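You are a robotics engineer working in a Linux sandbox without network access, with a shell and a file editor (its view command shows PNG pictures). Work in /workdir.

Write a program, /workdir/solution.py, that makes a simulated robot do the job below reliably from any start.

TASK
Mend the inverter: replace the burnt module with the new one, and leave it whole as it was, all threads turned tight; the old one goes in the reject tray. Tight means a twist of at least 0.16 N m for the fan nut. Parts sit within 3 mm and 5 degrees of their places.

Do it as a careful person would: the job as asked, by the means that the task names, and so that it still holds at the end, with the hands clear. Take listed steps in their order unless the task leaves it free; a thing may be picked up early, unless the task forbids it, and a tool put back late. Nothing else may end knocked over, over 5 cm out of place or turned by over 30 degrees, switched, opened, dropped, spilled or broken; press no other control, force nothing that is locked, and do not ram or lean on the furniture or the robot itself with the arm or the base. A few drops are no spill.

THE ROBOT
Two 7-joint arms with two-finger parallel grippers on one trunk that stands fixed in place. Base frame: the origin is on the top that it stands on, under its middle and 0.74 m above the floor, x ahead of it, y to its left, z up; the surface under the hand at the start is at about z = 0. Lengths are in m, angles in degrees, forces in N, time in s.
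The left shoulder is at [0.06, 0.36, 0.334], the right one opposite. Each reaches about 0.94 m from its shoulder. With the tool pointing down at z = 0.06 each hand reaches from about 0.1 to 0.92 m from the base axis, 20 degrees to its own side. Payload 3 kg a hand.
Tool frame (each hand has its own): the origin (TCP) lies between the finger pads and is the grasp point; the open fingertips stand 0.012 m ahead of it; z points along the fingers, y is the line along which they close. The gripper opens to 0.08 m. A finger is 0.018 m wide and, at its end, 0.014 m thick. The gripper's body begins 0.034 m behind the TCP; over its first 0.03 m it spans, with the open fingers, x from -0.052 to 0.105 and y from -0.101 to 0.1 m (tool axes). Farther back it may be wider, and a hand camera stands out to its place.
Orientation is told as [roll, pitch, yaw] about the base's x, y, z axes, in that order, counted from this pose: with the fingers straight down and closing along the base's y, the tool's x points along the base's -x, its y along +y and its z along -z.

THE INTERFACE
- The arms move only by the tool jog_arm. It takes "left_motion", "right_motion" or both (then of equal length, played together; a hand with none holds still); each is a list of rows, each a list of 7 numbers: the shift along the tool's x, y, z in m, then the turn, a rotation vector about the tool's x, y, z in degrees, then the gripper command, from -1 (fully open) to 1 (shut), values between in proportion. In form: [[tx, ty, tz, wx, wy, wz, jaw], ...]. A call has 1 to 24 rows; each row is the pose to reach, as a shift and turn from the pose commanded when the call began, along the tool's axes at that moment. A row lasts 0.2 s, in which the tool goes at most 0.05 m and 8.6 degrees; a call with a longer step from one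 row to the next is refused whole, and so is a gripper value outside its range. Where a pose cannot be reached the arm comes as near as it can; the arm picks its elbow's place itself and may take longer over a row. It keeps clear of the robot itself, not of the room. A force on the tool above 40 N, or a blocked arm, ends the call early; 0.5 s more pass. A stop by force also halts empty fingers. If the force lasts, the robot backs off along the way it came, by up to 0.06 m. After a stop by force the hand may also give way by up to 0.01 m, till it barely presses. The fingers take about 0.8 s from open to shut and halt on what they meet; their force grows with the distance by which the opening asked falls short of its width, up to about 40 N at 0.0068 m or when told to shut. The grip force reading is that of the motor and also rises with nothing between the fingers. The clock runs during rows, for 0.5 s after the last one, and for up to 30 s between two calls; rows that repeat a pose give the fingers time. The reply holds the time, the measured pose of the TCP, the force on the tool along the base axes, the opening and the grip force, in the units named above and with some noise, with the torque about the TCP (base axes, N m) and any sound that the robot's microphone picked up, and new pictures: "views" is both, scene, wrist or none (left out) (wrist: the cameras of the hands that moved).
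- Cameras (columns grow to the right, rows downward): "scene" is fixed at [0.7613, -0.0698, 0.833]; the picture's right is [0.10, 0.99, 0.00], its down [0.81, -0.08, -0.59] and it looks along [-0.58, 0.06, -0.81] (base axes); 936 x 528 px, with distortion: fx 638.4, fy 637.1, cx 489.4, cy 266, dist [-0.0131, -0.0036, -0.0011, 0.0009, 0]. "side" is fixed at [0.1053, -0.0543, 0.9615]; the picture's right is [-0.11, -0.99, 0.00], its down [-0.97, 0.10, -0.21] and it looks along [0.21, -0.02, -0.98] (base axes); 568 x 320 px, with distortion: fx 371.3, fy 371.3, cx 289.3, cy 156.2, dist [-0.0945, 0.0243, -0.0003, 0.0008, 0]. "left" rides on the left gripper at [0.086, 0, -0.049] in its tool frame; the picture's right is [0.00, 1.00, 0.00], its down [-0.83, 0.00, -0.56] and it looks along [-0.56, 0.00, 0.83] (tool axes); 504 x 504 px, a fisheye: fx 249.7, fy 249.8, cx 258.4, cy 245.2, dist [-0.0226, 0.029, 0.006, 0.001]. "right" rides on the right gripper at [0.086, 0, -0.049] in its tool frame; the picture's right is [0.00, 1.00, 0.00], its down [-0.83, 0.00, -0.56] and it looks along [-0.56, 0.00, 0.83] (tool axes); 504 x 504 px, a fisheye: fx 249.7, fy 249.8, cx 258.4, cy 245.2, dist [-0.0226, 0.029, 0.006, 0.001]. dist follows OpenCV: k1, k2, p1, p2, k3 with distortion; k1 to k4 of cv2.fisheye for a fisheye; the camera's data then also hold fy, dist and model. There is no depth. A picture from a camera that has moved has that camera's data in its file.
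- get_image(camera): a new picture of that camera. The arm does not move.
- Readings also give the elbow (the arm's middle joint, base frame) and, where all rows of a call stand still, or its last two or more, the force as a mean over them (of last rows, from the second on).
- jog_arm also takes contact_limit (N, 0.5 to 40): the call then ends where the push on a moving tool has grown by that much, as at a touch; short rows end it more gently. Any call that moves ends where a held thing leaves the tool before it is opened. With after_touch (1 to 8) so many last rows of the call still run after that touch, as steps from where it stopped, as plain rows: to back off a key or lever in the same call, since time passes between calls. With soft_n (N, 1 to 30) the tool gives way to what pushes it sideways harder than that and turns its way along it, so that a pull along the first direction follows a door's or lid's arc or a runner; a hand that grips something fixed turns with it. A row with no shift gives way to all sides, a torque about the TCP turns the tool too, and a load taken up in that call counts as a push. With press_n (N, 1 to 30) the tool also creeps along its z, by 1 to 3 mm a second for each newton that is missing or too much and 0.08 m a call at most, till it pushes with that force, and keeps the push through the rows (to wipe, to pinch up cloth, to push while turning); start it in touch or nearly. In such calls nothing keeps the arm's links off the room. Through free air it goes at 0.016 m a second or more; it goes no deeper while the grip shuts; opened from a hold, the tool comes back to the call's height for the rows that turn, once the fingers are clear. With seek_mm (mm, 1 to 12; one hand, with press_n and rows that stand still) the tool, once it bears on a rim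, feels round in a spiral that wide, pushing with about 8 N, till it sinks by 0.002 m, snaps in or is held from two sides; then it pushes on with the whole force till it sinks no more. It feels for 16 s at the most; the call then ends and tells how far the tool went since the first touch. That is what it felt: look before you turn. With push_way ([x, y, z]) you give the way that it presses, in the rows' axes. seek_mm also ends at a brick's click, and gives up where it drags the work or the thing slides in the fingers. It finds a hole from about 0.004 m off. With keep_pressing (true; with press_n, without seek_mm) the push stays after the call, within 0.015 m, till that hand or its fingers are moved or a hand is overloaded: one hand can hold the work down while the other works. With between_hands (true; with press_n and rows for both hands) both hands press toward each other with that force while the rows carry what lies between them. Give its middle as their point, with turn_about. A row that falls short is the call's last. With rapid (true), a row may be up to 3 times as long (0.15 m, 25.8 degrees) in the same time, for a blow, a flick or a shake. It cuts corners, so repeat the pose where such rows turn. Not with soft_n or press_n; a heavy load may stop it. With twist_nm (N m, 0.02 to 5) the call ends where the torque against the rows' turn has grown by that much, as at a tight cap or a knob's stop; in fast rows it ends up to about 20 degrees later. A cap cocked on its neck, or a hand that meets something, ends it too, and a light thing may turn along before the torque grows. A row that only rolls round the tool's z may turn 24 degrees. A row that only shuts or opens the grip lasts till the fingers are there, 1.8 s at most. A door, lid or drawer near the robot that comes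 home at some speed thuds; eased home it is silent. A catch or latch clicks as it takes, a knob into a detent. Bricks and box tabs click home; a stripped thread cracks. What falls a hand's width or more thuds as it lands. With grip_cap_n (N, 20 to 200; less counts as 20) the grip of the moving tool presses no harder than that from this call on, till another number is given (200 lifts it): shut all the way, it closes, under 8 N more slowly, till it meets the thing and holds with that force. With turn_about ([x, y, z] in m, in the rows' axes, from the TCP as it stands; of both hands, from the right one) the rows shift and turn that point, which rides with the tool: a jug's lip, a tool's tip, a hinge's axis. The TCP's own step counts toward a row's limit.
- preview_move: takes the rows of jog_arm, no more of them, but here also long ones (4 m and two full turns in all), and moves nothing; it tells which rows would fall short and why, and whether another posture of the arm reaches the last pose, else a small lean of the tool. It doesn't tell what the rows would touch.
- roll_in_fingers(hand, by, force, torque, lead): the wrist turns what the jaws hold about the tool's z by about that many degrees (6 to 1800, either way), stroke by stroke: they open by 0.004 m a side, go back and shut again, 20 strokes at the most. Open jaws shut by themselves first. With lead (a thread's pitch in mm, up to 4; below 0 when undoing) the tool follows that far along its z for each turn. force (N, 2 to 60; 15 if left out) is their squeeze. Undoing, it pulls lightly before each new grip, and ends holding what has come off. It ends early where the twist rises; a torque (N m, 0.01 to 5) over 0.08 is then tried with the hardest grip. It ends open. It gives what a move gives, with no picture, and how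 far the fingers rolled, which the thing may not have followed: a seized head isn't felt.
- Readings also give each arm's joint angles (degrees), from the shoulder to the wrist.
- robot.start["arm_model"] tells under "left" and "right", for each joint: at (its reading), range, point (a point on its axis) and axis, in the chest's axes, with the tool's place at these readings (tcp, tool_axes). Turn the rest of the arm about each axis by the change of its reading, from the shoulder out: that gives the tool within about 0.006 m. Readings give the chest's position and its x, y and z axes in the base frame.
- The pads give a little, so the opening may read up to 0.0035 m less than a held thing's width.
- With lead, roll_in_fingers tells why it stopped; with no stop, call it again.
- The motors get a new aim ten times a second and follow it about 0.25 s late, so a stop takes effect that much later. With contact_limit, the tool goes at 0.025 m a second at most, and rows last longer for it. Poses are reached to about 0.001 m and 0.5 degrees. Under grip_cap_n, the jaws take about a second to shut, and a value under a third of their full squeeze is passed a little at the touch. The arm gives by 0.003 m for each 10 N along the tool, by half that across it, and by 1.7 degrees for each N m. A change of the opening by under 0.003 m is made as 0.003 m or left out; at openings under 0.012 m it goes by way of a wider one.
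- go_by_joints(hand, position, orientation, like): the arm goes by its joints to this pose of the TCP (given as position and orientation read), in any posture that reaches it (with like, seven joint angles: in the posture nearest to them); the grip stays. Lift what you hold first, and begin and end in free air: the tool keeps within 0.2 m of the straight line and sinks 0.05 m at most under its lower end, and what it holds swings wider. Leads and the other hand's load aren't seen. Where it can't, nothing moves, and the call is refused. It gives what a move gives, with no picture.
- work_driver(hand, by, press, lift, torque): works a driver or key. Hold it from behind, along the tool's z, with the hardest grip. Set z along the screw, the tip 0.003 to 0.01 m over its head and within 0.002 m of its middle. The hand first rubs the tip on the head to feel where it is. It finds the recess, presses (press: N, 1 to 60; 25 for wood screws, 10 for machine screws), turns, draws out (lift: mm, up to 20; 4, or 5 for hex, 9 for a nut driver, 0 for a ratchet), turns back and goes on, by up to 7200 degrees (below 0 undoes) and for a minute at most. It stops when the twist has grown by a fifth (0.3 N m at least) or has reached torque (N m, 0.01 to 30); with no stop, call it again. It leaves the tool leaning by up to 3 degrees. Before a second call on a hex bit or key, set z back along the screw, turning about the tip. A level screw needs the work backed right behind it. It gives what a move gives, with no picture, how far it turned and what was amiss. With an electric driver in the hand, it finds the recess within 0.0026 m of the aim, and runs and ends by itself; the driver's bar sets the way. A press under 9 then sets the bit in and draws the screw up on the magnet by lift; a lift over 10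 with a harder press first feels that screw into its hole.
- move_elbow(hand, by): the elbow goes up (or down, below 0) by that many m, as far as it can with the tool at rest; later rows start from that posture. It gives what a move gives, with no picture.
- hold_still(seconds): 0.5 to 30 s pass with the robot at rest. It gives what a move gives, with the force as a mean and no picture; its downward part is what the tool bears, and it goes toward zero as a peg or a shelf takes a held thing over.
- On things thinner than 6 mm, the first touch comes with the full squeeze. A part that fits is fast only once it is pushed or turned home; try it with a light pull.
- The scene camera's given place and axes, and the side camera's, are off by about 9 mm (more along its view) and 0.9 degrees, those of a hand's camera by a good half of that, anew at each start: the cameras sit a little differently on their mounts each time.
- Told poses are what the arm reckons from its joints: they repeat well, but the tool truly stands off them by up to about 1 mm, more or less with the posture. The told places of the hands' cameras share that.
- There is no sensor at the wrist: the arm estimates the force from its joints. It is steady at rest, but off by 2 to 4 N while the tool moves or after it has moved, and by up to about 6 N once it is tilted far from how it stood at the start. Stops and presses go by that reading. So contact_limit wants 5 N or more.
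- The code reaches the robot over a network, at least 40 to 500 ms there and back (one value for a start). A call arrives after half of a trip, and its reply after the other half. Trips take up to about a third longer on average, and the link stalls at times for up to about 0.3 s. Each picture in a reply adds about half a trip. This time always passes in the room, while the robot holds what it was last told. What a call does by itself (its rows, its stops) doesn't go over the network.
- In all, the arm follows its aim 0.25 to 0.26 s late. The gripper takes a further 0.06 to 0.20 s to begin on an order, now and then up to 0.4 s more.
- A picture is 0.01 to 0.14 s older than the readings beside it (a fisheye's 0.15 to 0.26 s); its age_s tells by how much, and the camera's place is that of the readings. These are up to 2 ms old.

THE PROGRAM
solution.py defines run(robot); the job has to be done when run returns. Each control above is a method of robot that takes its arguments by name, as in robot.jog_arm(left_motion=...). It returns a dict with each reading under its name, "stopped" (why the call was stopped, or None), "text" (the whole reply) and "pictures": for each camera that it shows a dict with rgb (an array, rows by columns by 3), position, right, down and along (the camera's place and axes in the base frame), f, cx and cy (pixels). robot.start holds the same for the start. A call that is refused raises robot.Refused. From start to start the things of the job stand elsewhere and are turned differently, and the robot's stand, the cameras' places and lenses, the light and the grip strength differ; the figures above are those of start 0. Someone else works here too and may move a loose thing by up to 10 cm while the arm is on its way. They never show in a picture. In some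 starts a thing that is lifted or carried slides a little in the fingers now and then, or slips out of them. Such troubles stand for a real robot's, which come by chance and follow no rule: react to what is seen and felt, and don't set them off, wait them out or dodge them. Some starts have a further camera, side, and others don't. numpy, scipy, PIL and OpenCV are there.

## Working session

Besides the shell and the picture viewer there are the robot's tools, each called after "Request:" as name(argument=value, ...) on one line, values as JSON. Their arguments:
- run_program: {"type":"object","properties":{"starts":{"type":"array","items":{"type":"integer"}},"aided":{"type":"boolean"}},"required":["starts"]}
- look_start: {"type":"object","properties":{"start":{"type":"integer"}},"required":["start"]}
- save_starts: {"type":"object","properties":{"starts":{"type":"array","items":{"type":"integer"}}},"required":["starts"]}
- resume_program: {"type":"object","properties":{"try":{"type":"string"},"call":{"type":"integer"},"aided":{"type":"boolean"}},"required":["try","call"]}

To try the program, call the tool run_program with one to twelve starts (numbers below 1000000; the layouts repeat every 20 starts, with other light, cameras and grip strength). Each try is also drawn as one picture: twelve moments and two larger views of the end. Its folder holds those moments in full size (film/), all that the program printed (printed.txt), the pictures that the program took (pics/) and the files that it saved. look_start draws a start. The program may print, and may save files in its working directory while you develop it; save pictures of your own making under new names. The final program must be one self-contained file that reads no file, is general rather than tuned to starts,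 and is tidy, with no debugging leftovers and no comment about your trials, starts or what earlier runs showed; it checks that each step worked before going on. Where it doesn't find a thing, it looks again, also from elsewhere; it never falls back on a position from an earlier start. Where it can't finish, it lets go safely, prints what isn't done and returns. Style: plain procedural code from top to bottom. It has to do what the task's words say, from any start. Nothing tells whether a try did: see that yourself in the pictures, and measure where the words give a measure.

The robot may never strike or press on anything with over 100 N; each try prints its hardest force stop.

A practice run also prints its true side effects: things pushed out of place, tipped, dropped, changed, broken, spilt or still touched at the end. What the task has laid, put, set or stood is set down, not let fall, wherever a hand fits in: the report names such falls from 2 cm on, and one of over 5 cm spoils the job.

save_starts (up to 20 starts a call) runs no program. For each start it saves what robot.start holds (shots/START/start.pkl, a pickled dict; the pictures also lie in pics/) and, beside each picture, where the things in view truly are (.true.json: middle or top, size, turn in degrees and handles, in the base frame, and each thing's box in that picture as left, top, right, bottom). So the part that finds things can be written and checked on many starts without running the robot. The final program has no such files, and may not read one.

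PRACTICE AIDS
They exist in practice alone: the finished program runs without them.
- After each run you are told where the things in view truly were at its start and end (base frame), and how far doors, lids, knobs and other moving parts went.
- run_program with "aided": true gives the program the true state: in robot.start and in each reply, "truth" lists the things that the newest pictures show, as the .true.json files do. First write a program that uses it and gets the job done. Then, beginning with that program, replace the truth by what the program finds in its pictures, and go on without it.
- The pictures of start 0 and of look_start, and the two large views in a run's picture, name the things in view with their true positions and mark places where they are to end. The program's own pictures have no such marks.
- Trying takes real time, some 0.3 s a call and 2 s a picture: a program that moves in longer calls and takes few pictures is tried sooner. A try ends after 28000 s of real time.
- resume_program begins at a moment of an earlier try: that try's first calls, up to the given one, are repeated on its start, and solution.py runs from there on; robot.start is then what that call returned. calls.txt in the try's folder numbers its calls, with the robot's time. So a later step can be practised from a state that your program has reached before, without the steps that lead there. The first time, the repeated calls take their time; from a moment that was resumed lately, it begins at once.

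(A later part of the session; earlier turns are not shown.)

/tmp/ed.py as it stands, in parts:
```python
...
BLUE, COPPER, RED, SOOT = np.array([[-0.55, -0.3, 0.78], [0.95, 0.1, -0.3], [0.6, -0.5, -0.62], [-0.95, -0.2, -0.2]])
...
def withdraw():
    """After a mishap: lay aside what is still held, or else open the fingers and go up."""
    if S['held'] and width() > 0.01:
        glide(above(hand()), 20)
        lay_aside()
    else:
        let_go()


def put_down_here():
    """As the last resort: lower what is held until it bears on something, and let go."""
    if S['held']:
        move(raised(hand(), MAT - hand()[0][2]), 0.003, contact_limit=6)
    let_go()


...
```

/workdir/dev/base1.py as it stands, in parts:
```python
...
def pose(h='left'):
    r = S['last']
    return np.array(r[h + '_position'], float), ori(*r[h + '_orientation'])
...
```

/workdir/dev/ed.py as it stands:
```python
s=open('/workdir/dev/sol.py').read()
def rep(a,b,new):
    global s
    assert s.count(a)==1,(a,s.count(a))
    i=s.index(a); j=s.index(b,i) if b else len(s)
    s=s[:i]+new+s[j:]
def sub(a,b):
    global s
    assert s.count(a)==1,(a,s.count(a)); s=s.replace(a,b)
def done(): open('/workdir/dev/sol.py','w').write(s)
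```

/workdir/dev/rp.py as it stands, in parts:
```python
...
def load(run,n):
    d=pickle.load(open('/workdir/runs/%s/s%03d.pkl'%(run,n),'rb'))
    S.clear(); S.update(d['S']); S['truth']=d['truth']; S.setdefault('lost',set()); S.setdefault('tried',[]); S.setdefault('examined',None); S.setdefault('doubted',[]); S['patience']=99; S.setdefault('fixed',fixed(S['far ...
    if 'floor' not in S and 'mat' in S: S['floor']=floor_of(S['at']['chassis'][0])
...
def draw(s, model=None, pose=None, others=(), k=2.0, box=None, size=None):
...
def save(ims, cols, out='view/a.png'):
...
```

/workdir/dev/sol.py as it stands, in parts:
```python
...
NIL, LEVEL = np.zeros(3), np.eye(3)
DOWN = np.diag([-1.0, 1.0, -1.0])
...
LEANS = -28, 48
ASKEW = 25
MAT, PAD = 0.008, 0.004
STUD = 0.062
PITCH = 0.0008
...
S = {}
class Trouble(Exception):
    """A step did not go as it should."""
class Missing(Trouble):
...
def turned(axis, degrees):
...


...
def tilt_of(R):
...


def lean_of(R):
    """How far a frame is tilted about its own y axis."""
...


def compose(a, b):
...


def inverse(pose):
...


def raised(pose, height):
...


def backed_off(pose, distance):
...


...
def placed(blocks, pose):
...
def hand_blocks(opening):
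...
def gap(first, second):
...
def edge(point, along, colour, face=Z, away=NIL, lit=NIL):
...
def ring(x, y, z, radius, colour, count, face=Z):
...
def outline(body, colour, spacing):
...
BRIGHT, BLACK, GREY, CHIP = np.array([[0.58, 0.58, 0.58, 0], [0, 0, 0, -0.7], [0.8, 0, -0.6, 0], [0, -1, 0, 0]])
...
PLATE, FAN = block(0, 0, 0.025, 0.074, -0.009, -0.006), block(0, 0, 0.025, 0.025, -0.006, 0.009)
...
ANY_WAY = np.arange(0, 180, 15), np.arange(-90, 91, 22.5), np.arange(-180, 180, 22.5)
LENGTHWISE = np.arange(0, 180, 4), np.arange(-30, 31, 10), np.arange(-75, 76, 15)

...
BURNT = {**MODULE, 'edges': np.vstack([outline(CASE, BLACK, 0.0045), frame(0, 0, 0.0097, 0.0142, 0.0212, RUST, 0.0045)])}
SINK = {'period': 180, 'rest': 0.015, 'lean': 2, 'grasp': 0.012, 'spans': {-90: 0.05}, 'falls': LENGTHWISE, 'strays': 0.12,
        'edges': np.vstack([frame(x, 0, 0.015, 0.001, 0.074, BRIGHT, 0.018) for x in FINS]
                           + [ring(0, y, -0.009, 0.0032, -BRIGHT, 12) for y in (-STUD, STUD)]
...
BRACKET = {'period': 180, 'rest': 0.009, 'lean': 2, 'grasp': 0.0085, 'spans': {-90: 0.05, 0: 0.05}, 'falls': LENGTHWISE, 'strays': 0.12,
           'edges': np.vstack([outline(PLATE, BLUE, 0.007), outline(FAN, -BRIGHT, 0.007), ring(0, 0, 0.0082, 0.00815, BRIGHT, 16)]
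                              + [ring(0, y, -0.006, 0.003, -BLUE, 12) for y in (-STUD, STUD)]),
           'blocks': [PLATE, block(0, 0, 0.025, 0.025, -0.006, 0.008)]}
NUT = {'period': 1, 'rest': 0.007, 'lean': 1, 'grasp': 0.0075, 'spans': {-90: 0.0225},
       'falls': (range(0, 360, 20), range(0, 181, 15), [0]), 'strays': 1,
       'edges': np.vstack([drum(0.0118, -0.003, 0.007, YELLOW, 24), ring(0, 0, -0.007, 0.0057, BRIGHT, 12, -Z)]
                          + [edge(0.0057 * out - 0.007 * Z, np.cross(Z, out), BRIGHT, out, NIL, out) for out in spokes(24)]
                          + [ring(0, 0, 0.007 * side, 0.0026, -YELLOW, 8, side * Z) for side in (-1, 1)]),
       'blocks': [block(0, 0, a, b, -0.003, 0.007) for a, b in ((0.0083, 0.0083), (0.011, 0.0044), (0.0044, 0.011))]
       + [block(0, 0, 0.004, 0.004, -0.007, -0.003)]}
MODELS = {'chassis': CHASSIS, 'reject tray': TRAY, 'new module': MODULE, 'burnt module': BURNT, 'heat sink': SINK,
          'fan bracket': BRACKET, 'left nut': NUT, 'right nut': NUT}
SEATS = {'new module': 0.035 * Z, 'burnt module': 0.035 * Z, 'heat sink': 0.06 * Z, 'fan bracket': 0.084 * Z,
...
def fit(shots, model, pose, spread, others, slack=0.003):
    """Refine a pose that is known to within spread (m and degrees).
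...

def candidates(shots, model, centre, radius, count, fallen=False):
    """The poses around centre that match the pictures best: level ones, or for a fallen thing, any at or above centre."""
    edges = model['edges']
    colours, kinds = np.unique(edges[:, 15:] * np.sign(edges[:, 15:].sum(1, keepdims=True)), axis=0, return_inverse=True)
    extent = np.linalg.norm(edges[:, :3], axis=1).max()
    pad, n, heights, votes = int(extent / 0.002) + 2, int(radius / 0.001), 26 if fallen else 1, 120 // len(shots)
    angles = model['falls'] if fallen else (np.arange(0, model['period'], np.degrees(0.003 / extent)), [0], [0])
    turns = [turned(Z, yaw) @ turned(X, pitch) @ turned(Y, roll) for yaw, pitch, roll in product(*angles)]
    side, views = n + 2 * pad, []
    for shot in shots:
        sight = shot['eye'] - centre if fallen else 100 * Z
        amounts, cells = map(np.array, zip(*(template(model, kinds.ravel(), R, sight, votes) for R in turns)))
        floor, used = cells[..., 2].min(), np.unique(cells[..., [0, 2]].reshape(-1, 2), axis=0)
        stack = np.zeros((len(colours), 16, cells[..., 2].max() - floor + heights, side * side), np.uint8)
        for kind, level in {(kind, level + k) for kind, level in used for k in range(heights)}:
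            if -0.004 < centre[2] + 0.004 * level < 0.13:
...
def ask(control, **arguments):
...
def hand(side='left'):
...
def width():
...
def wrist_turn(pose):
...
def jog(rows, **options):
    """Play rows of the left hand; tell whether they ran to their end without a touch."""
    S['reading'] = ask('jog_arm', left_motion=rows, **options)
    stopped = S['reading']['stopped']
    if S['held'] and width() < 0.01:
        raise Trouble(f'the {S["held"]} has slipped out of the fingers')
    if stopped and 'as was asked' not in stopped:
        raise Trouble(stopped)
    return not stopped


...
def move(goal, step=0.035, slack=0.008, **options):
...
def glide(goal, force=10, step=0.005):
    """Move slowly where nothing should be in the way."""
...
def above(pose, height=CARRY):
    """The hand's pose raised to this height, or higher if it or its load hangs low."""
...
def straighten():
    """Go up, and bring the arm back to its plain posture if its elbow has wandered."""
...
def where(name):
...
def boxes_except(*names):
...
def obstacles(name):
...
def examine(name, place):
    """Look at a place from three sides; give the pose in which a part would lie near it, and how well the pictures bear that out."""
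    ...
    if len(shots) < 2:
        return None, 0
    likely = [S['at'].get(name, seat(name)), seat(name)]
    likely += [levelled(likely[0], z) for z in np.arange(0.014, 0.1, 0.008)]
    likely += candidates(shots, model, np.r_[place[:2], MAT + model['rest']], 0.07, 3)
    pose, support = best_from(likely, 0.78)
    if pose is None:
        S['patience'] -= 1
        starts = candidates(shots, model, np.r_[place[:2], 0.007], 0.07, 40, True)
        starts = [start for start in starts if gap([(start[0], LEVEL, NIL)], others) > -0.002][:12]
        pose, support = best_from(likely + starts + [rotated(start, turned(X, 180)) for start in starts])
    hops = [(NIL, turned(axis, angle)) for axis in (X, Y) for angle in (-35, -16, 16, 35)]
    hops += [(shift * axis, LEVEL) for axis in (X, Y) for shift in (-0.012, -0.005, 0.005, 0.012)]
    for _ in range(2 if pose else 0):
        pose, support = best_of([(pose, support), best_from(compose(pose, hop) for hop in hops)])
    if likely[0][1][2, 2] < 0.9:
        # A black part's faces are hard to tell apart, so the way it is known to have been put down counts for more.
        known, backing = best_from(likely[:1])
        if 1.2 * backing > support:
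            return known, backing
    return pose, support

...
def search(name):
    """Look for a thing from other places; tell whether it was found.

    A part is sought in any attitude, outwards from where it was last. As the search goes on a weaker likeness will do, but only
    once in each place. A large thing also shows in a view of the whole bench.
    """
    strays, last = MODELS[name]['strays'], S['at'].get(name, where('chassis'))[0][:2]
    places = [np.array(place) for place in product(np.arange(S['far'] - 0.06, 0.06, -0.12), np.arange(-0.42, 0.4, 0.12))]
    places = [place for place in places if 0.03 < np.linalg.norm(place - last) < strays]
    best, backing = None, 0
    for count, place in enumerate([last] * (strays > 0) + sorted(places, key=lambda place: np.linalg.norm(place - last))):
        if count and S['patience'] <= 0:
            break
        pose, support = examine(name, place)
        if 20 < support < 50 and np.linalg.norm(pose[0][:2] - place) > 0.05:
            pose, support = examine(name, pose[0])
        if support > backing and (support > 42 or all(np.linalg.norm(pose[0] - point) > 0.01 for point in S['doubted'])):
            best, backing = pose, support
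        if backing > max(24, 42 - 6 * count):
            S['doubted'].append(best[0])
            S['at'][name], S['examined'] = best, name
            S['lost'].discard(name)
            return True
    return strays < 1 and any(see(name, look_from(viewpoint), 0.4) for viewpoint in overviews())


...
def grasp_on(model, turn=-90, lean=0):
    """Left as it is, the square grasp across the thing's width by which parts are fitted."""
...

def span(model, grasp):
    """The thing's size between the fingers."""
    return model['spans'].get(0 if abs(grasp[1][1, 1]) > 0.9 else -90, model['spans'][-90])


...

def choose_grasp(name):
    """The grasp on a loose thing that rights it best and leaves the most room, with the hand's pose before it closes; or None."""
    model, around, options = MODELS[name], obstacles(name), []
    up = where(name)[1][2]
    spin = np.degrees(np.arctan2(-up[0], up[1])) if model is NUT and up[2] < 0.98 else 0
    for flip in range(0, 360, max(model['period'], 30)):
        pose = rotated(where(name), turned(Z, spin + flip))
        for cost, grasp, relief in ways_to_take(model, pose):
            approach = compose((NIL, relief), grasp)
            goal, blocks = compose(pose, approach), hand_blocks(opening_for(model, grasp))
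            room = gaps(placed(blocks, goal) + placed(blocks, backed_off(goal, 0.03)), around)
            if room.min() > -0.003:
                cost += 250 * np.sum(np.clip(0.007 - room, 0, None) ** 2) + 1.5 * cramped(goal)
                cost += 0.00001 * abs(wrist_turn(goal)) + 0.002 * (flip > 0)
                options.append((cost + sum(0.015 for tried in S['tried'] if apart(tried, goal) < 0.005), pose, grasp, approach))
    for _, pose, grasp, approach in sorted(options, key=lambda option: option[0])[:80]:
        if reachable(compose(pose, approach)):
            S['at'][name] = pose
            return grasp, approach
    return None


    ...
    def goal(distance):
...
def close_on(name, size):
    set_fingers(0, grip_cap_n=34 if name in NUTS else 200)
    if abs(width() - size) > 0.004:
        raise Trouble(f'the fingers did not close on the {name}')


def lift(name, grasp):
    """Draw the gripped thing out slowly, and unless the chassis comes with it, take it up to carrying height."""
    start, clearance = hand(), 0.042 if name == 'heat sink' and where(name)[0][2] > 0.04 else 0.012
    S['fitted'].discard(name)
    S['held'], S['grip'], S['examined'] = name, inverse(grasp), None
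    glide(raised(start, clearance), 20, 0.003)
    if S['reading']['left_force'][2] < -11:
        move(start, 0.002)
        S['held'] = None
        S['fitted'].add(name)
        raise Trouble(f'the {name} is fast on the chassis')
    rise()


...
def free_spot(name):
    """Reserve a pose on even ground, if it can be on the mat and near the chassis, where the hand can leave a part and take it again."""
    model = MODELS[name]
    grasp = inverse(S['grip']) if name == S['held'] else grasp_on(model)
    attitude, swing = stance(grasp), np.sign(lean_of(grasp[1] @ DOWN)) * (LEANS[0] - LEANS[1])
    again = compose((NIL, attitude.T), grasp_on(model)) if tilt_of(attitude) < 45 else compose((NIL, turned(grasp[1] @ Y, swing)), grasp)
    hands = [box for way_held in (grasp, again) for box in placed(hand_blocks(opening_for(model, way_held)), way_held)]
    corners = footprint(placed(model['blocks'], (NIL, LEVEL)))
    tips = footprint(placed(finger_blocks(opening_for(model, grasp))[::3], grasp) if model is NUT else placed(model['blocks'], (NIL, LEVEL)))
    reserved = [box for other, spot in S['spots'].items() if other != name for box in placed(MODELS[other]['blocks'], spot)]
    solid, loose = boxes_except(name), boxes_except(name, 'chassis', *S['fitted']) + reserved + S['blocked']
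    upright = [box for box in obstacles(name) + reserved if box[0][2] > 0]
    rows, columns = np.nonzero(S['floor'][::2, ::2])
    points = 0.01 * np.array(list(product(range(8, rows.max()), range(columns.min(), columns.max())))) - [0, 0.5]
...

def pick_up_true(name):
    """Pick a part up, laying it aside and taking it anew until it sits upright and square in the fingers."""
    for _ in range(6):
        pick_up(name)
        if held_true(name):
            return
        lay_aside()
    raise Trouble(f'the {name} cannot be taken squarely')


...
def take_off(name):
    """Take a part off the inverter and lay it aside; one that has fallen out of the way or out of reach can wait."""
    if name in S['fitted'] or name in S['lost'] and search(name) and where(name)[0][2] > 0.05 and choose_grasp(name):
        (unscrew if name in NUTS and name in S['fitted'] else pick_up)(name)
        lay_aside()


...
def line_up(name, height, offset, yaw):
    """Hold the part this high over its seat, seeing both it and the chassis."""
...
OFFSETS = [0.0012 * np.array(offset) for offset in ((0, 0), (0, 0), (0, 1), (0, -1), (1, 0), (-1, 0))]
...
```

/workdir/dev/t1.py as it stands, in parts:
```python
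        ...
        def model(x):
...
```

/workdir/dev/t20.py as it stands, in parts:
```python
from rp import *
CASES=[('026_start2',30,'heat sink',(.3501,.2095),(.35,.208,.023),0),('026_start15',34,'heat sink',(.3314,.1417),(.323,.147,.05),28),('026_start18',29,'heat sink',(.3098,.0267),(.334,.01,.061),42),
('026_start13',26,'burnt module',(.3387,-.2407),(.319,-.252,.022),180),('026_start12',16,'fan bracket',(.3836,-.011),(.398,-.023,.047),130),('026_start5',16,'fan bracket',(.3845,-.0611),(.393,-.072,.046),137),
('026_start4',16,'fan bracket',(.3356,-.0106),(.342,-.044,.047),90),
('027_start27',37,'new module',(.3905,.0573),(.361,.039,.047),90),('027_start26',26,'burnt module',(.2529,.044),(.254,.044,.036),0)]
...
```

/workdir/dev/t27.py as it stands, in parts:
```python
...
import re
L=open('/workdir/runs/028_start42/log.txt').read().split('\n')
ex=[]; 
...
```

View /workdir/view/a.png

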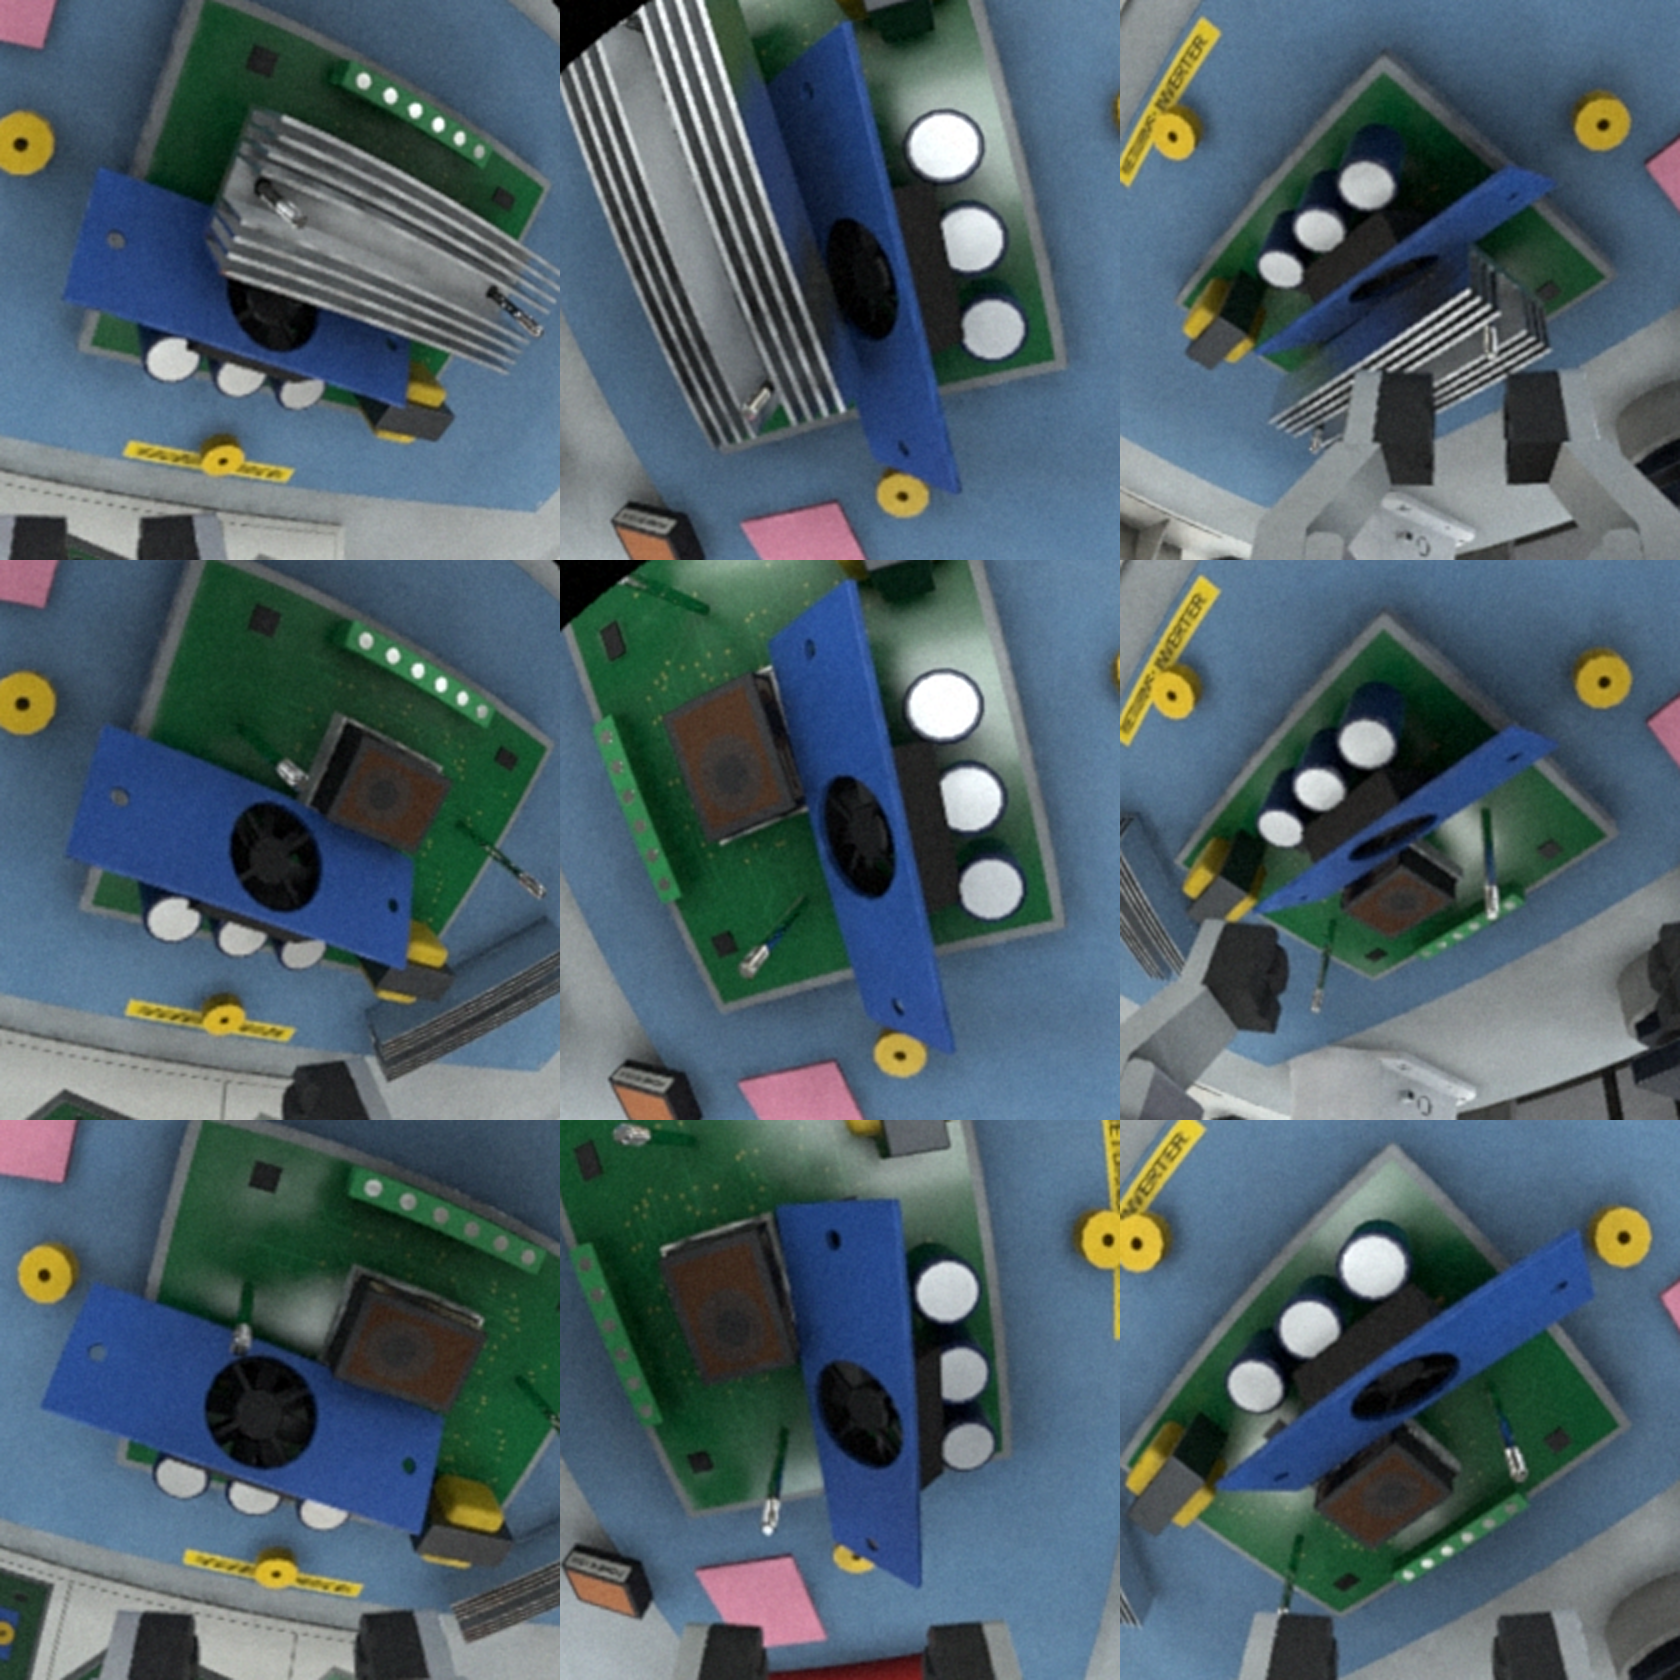

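```bash
cd /workdir/dev; cat > e1.py <<'E'
from ed import *
# models
sub("LENGTHWISE = np.arange(0, 180, 4), np.arange(-30, 31, 10), np.arange(-75, 76, 15)",
    "LENGTHWISE = np.arange(-44, 45, 4), np.arange(-30, 31, 10), np.arange(-180, 180, 15)")
sub("""                              + [ring(0, y, -0.006, 0.003, -BLUE, 12) for y in (-STUD, STUD)]),""",
    """                              + [ring(0, y, -0.0075 + 0.0015 * side, 0.003, -BLUE, 12, side * Z) for y in (-STUD, STUD) for side in (-1, 1)]
                              + [ring(0, 0, -0.009, 0.022, -BLUE, 24, -Z)]),""")
sub("'falls': LENGTHWISE, 'strays': 0.12,\n        'edges'", "'falls': LENGTHWISE, 'strays': 0.13,\n        'edges'")
sub("'falls': LENGTHWISE, 'strays': 0.12,\n           'edges'", "'falls': LENGTHWISE, 'strays': 0.13,\n           'edges'")
sub("def candidates(shots, model, centre, radius, count, fallen=False):\n    \"\"\"The poses around centre that match the pictures best: level ones, or for a fallen thing, any at or above centre.\"\"\"",
    "def candidates(shots, model, centre, radius, count, fallen=None):\n    \"\"\"The poses around centre that match the pictures best: level ones, or for a thing fallen from a pose, any at or above centre.\"\"\"")
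sub("""    turns = [turned(Z, yaw) @ turned(X, pitch) @ turned(Y, roll) for yaw, pitch, roll in product(*angles)]""",
    """    heading = np.degrees(np.arctan2(-fallen[1][0, 1], fallen[1][1, 1])) if fallen else 0
    turns = [turned(Z, heading + yaw) @ turned(X, pitch) @ turned(Y, roll) for yaw, pitch, roll in product(*angles)]""")
sub("0.07, 40, True)", "0.07, 40, likely[0])")
sub("""    for _ in range(2 if pose else 0):""", """    hops += [(-0.015 * Z, turned(X, 180))] * (model is BRACKET)
    for _ in range(2 if pose else 0):""")
# slips
rep("    S['reading'] = ask('jog_arm', left_motion=rows, **options)", "    if stopped and 'as was asked'", """    start, name = hand(), S['held']
    S['reading'] = ask('jog_arm', left_motion=rows, **options)
    stopped = S['reading']['stopped']
    if name and (width() < EMPTY or 'left the tool' in str(stopped)):
        # The hand goes on for about two rows after a thing has left it.
        gone = hand()[0] - start[0]
        since = gone * min(1, 2 * np.linalg.norm(rows[0][:3]) / (np.linalg.norm(gone) + 1e-6))
        S['at'][name], S['held'] = compose((-since, LEVEL), where(name)), None
        raise Trouble(f'the {name} has slipped out of the fingers')
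""")
sub("ASKEW = 25\n", "ASKEW = 25\nEMPTY = 0.001\n")
sub("    if S['held'] and width() > 0.01:\n        glide(above(hand()), 20)", "    if S['held']:\n        glide(above(hand()), 20)")
sub("    if abs(width() - size) > 0.004:", "    if abs(width() - size) > 0.004 or width() < EMPTY:")
# search places
rep("    places = [np.array(place) for place in product(np.arange(S['far']", "        if count and S['patience']", """    steps = sorted((0.12 * np.array(step) for step in product(range(-7, 8), repeat=2)), key=np.linalg.norm)
    places = [last + step for step in steps if np.linalg.norm(step) < strays]
    best, backing = None, 0
    for count, place in enumerate(place for place in places if 0 < place[0] < S['far'] + 0.03 and abs(place[1]) < 0.48):
""")
# grasps
rep("def span(model, grasp):", "def choose_grasp(name):", '''def edgewise(grasp):
    """Whether the fingers close across the thing's thickness."""
    return abs(grasp[1][2, 1]) > 0.7


def faces(model, y):
    """The heights of a thing's underside and top, this far along it."""
    heights = [b[2] + side * b[5] for b in model['blocks'] if abs(y - b[1]) < b[4] for side in (-1, 1)]
    return min(heights, default=0), max(heights, default=0)


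def span(model, grasp):
    """The thing's size between the fingers."""
    if edgewise(grasp):
        return np.ptp(faces(model, grasp[0][1]))
    return model['spans'].get(0 if abs(grasp[1][1, 1]) > 0.9 else -90, model['spans'][-90])


def opening_for(model, grasp):
    return span(model, grasp) + (0.012 if model is NUT else 0.026 if edgewise(grasp) else 0.016)


def stance(grasp):
    """The attitude nearest to upright in which a thing that is held so can be put down; from its edge it topples onto its base."""
    if edgewise(grasp):
        return turned(Y, 57 * np.sign(grasp[1][0, 2]))
    lean = lean_of(grasp[1] @ DOWN)
    return turned(grasp[1] @ Y, np.clip(lean, *LEANS) - lean)


def holds(model, pose):
    """Frames on a thing that lies so, with y across the fingers; a long thing that has rolled over can be taken by its upper edge."""
    side = np.sign(pose[1][2, 0])
    for turn in model['spans']:
        yield NIL, turned(Z, turn)
    for y in (0, 0.04, -0.04, 0.058, -0.058) if model['falls'] is LENGTHWISE else ():
        yield np.array([side * (0.017 - model['grasp']), y, np.mean(faces(model, y))]), turned(Y, 90 * side) @ turned(Z, -90)


def ways_to_take(model, pose):
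    """Grasps on a thing that lies so, each with a cost and the roll that the closing fingers are to take out of the thing."""
    for number, hold in enumerate(holds(model, pose)):
        R = pose[1] @ hold[1]
        pitch, roll = lean_of(R), np.degrees(np.arcsin(R[2, 1]))
        leans = [lean for lean in (pitch, 0, -15, 15, 30, *LEANS) if LEANS[0] <= lean <= LEANS[1] and abs(roll) < 60]
        for lean, height, relief in product(leans, (0, 0.003, 0.006), (0, np.clip(roll, -20, 20))[:1 + (abs(roll) > 10)]):
            point, attitude = compose(hold, grasp_on(model, 0, lean - pitch))
            grasp = point + height * pose[1][2], attitude
            if gap(placed(hand_blocks(opening_for(model, grasp)), grasp), placed(model['blocks'], (NIL, LEVEL))) > -0.001:
                awkward = 0.008 * (number > 0 or lean != pitch) + 0.0001 * (abs(lean) + abs(relief)) + 4 * height + 0.2 * abs(hold[0][1])
                sideways = np.cross(attitude @ Y, pose[1][2])
                left = 0.03 if edgewise(grasp) else 0.002 * tilt_of(stance(grasp))
                yield awkward + left, grasp, turned(sideways / np.linalg.norm(sideways), -relief)


''')
rep("    start, clearance = hand(), 0.042", "        raise Trouble(f'the {name} is fast on the chassis')", """    start, fitted = hand(), S['fitted']
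    clearance = 0.042 if name == 'heat sink' and where(name)[0][2] > 0.04 else 0.012
    S['held'], S['grip'], S['examined'], S['fitted'] = name, inverse(grasp), None, fitted - {name}
    glide(backed_off(start, 0.03) if edgewise(grasp) else raised(start, clearance), 20, 0.003)
    if S['reading']['left_force'][2] < -11:
        move(start, 0.002)
        S['held'], S['fitted'] = None, fitted
""")
sub("if tilt_of(attitude) < 45 else", "if tilt_of(attitude) < 60 else")
sub("where(name)[0][2] > 0.05 and choose_grasp(name)", "where(name)[0][2] > 0.04 and choose_grasp(name)")
sub("""    pick_up_true(name)
    for offset in OFFSETS:
        line_up(name, 0.011""", """    pick_up_true(name)
    straighten()
    for offset in OFFSETS:
        line_up(name, 0.011""")
done()
E
python e1.py; cd ..; cat > dev/t28.py <<'E'
from rp import *
sol.straighten=lambda:None
CASES=[('028_start42',17,'fan bracket',(.285,0.0)),('028_start42',32,'fan bracket',(.285,0.0)),('028_start42',70,'fan bracket',(.285,0.0)),('026_start12',16,'fan bracket',(.3836,-.011)),('026_start5',16,'fan bracket',(.3845,-.0611)),
('026_start4',16,'fan bracket',(.3356,-.0106)),('026_start15',34,'heat sink',(.3314,.1417)),('026_start18',29,'heat sink',(.3098,.0267))]
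ims=[]
for run,n,name,place in [CASES[int(k)] for k in sys.argv[1]]:
    shots=[load(run,n+k) for k in range(3)]; it=iter(shots); sol.look_from=lambda v:next(it)
    t0=time.time(); pose,sup=examine(name,np.array(place))
    out=''
    if pose:
        ims+=[draw(s,MODELS[name],pose,boxes_except(name),size=280,k=2) for s in shots]
        S['at'][name]=pose; S['lost'].discard(name); S['tried']=[]; pickle.dump(dict(S),open('/tmp/S_%s_%d.pkl'%(run,n),'wb')); ch=choose_grasp(name); out='none'
        if ch:
            g,a=ch; goal=compose(where(name),a); M=goal[1]@DOWN
            out='edge %d %s lean %.0f roll %.0f wrist %.0f tcp z %.1f stance %.0f room %.1f'%(edgewise(g),(g[0]*1e3).round(),lean_of(M),np.degrees(np.arcsin(M[2,1])),wrist_turn(goal),goal[0][2]*1e3,tilt_of(stance(g)),1e3*gap(placed(hand_blocks(opening_for(MODELS[name],g)),goal),obstacles(name)))
    print(run,name,pose and np.round(pose[0]*1e3),pose and Rot.from_matrix(pose[1]).as_euler('ZXY',degrees=True).round(),round(sup),'%.0fs'%(time.time()-t0),out,flush=True)
save(ims,3,sys.argv[2])
E
(python dev/t28.py 0123 view/a.png > /tmp/o1 2>&1 & python dev/t28.py 4567 view/b.png > /tmp/o2 2>&1; wait); cat /tmp/o1 /tmp/o2
```

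```text
028_start42 fan bracket [295.   3.  46.] [ -3.  -0. 135.] 75 70s edge 1 [-17. -58.  -7.] lean -0 roll -25 wrist 12 tcp z 64.6 stance 57 room 8.3
028_start42 fan bracket [295.   4.  46.] [ -4.  -0. 135.] 110 49s edge 1 [-17. -58.  -7.] lean 0 roll -25 wrist 12 tcp z 64.4 stance 57 room 8.4
028_start42 fan bracket [285.  -2.  47.] [172.  -0. -90.] 108 2s edge 1 [-17. -42.  -7.] lean 15 roll 0 wrist 10 tcp z 63.3 stance 57 room 5.5
026_start12 fan bracket [398. -23.  47.] [  2.  -0. 130.] 69 71s edge 1 [-17. -40.  -7.] lean -0 roll -40 wrist 8 tcp z 64.6 stance 57 room 12.7
026_start5 fan bracket [394. -72.  45.] [ -5.   0. 137.] 96 70s edge 1 [-17. -40.  -7.] lean 0 roll -27 wrist 5 tcp z 63.8 stance 57 room 14.9
026_start4 fan bracket [342. -44.  47.] [-13.   0.  90.] 110 49s edge 1 [-17. -40.  -7.] lean 0 roll -0 wrist 1 tcp z 63.4 stance 57 room 22.1
026_start15 heat sink [323. 146.  50.] [ 20. -15. -25.] 287 33s edge 0 [ 0. -3. 12.] lean 0 roll 4 wrist 20 tcp z 61.9 stance 0 room 8.6
026_start18 heat sink [334.  10.  61.] [-2.  8. 41.] 143 43s edge 0 [ 0.  0. 12.] lean 11 roll -20 wrist 10 tcp z 72.4 stance 0 room 2.5
```

View /workdir/view/a.png

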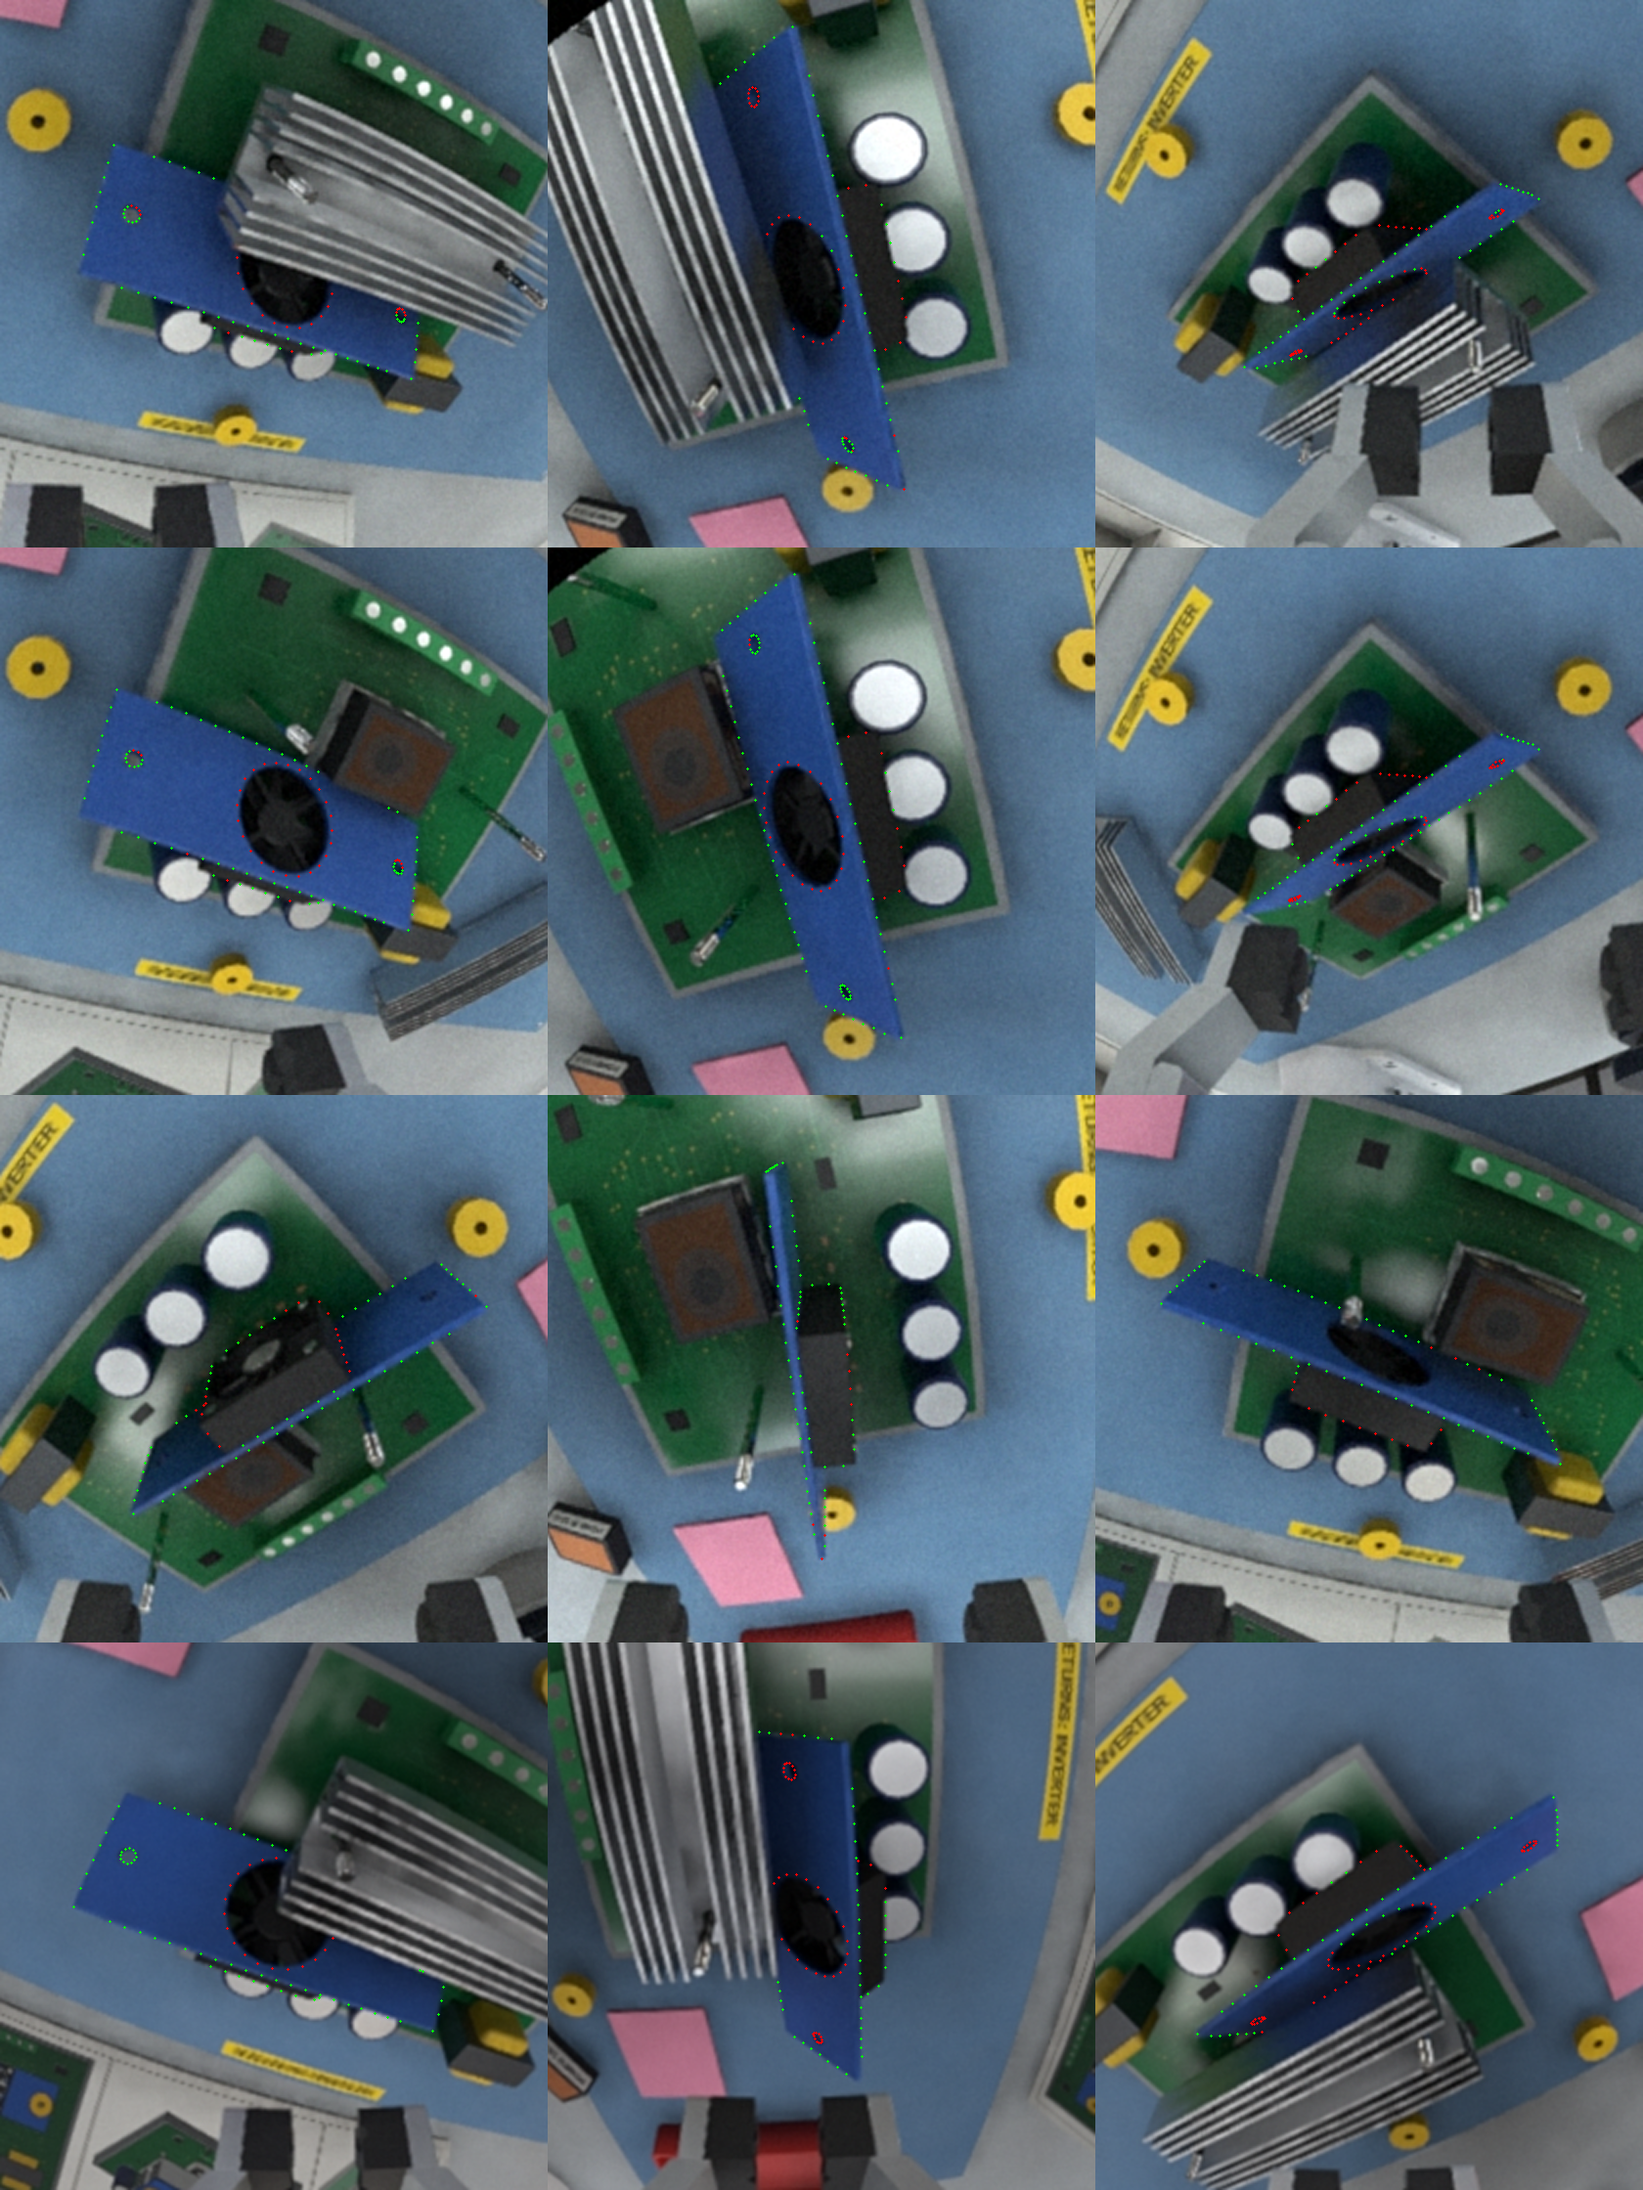

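```bash
cd /workdir; cat > dev/t29.py <<'E'
from rp import *
def mk(r,col):
    return {**BRACKET,'edges': np.vstack([outline(PLATE, BLUE, 0.007), outline(FAN, col, 0.007), ring(0, 0, 0.0082, 0.00815, BRIGHT, 16)]
      + [ring(0, y, -0.0075 + 0.0015 * side, 0.003, -BLUE, 12, side * Z) for y in (-STUD, STUD) for side in (-1, 1)] + [ring(0, 0, -0.009, r, -BLUE, 24, -Z)])}
for run,n in (('028_start42',17),('028_start42',32),('028_start42',70),('026_start12',16),('026_start5',16),('026_start4',16)):
    shots=[load(run,n+k) for k in range(3)]; pose=pickle.load(open('/tmp/S_%s_%d.pkl'%(run,n),'rb'))['at']['fan bracket']
    print(run,n,[[int(fit(shots,mk(r,c),pose,np.array([.005,.005,.005,15,15,15]),boxes_except('fan bracket'),.003)[2]/3) for r in (.019,.0195,.02,.0205,.021,.0215)] for c in (-BRIGHT,BLACK)])
E
python dev/t29.py; cat dev/t14.py dev/t18.py
```

```text
028_start42 17 [[75, 76, 89, 95, 91, 84], [78, 80, 92, 99, 98, 85]]
028_start42 32 [[121, 124, 136, 143, 134, 119], [126, 129, 142, 148, 139, 124]]
028_start42 70 [[108, 108, 108, 108, 108, 108], [125, 125, 125, 125, 125, 125]]
026_start12 16 [[70, 81, 101, 107, 102, 83], [67, 80, 98, 106, 101, 80]]
026_start5 16 [[89, 95, 108, 124, 123, 103], [92, 98, 115, 129, 123, 106]]
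026_start4 16 [[110, 110, 110, 110, 110, 110], [122, 122, 122, 122, 122, 122]]
# regression: redo the first see / inhand after each shot
from rp import *
import re,collections
for run in sys.argv[1:]:
    L=open('/workdir/runs/%s/log.txt'%run).read().split('\n'); st=collections.defaultdict(list)
    for i,l in enumerate(L):
        if not l.startswith('  shot'): continue
        n=int(l.split()[1]); s=None
        for m in L[i+1:i+6]:
            g=re.match(r'  see (.*?) (0\.\d+) (True|False) \[([\d.]*)',m); h=re.match(r'  inhand (.*?) (True|False) \[([\d.]*)',m)
            if not (g or h): break
            if n<=4: break
            s=s or load(run,n); Q.clear(); t0=time.time()
            if g: name,ok0,q0=g[1],g[3]=='True',float(g[4] or 0); ok=see(name,s,float(g[2]))
            else: name,ok0,q0=h[1],h[2]=='True',float(h[3]); ok=see_in_hand(s)
            tn={'chassis': 'inverter chassis', 'heat sink': 'finned heat sink', 'left nut': 'fan nut', 'right nut': 'fan nut'}.get(name,name)
            pose=where(name); c=[t for t in truth(tn) if 'centre' in t]
            if ok!=ok0: print('  differ',n,name,ok0,q0,ok,max(Q))
            if ok and ok0 and c:
                p=pose[0]+(pose[1]@[.018,0,.047] if name=='chassis' else 0); e=min((p-t['centre'] for t in c),key=np.linalg.norm)*1e3
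                e0=np.array(eval(re.search(r'err (\[.*?\])',m)[1]))
                st[tn+(' hand' if h else '')].append((np.linalg.norm(e0),np.linalg.norm(e),q0,max(Q),time.time()-t0))
    print(run)
    for k,v in st.items(): v=np.array(v); print('  %-22s n%d err old %.2f/%.1f new %.2f/%.1f  q old %.2f/%.2f new %.2f/%.2f t%.1f'%(k,len(v),v[:,0].mean(),v[:,0].max(),v[:,1].mean(),v[:,1].max(),v[:,2].mean(),v[:,2].min(),v[:,3].mean(),v[:,3].min(),v[:,4].mean()))
# replay all see / inhand calls of given names; report errors incl. tilt
from rp import *
import re,collections
names=sys.argv[1].split(','); st=collections.defaultdict(list)
TN={'chassis': 'inverter chassis', 'heat sink': 'finned heat sink', 'left nut': 'fan nut', 'right nut': 'fan nut'}
for run in sys.argv[2:]:
    L=open('/workdir/runs/%s/log.txt'%run).read().split('\n')
    for i,l in enumerate(L):
        if "!! check_seated" in l: break
        if not l.startswith('  shot'): continue
        n=int(l.split()[1]); s=None
        if n<=5: continue
        for m in L[i+1:i+7]:
            if m.startswith('>> check'): continue
            g=re.match(r'  see (.*?) (0\.\d+) (True|False) \[([\d.]*)',m); h=re.match(r'  inhand (.*?) (True|False) \[([\d.]*)',m)
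            if not (g or h): break
            name=(g or h)[1]
            if name not in names: continue
            s=s or load(run,n); Q.clear()
            if g: ok0,q0=g[3]=='True',float(g[4] or 0); ok=see(name,s,float(g[2]))
            else: ok0,q0=h[2]=='True',float(h[3]); ok=see_in_hand(s)
            pose=where(name); c=[t for t in truth(TN.get(name,name)) if 'centre' in t]
            if ok!=ok0: print('  differ',run,n,name,bool(h),ok0,q0,ok,max(Q))
            if ok and c:
                p=pose[0]+(pose[1]@[.018,0,.047] if name=='chassis' else 0); t=min(c,key=lambda t:np.linalg.norm(p-t['centre'])); e=np.linalg.norm(p-t['centre'])*1e3; et=abs(tilt_of(pose[1])-t['tilt'])
                if e>2.2 or et>4: print('  bad',run,n,name,bool(h),'e %.1f tilt %.1f/%d q %.2f'%(e,tilt_of(pose[1]),t['tilt'],max(Q)))
                st[name+(' hand' if h else '')].append((e,et,q0,max(Q)))
for k,v in st.items(): v=np.array(v); print('  %-22s n%d err %.2f/%.1f tilt %.2f/%.1f q old %.2f/%.2f new %.2f/%.2f'%(k,len(v),v[:,0].mean(),v[:,0].max(),v[:,1].mean(),v[:,1].max(),v[:,2].mean(),v[:,2].min(),v[:,3].mean(),v[:,3].min()))
```

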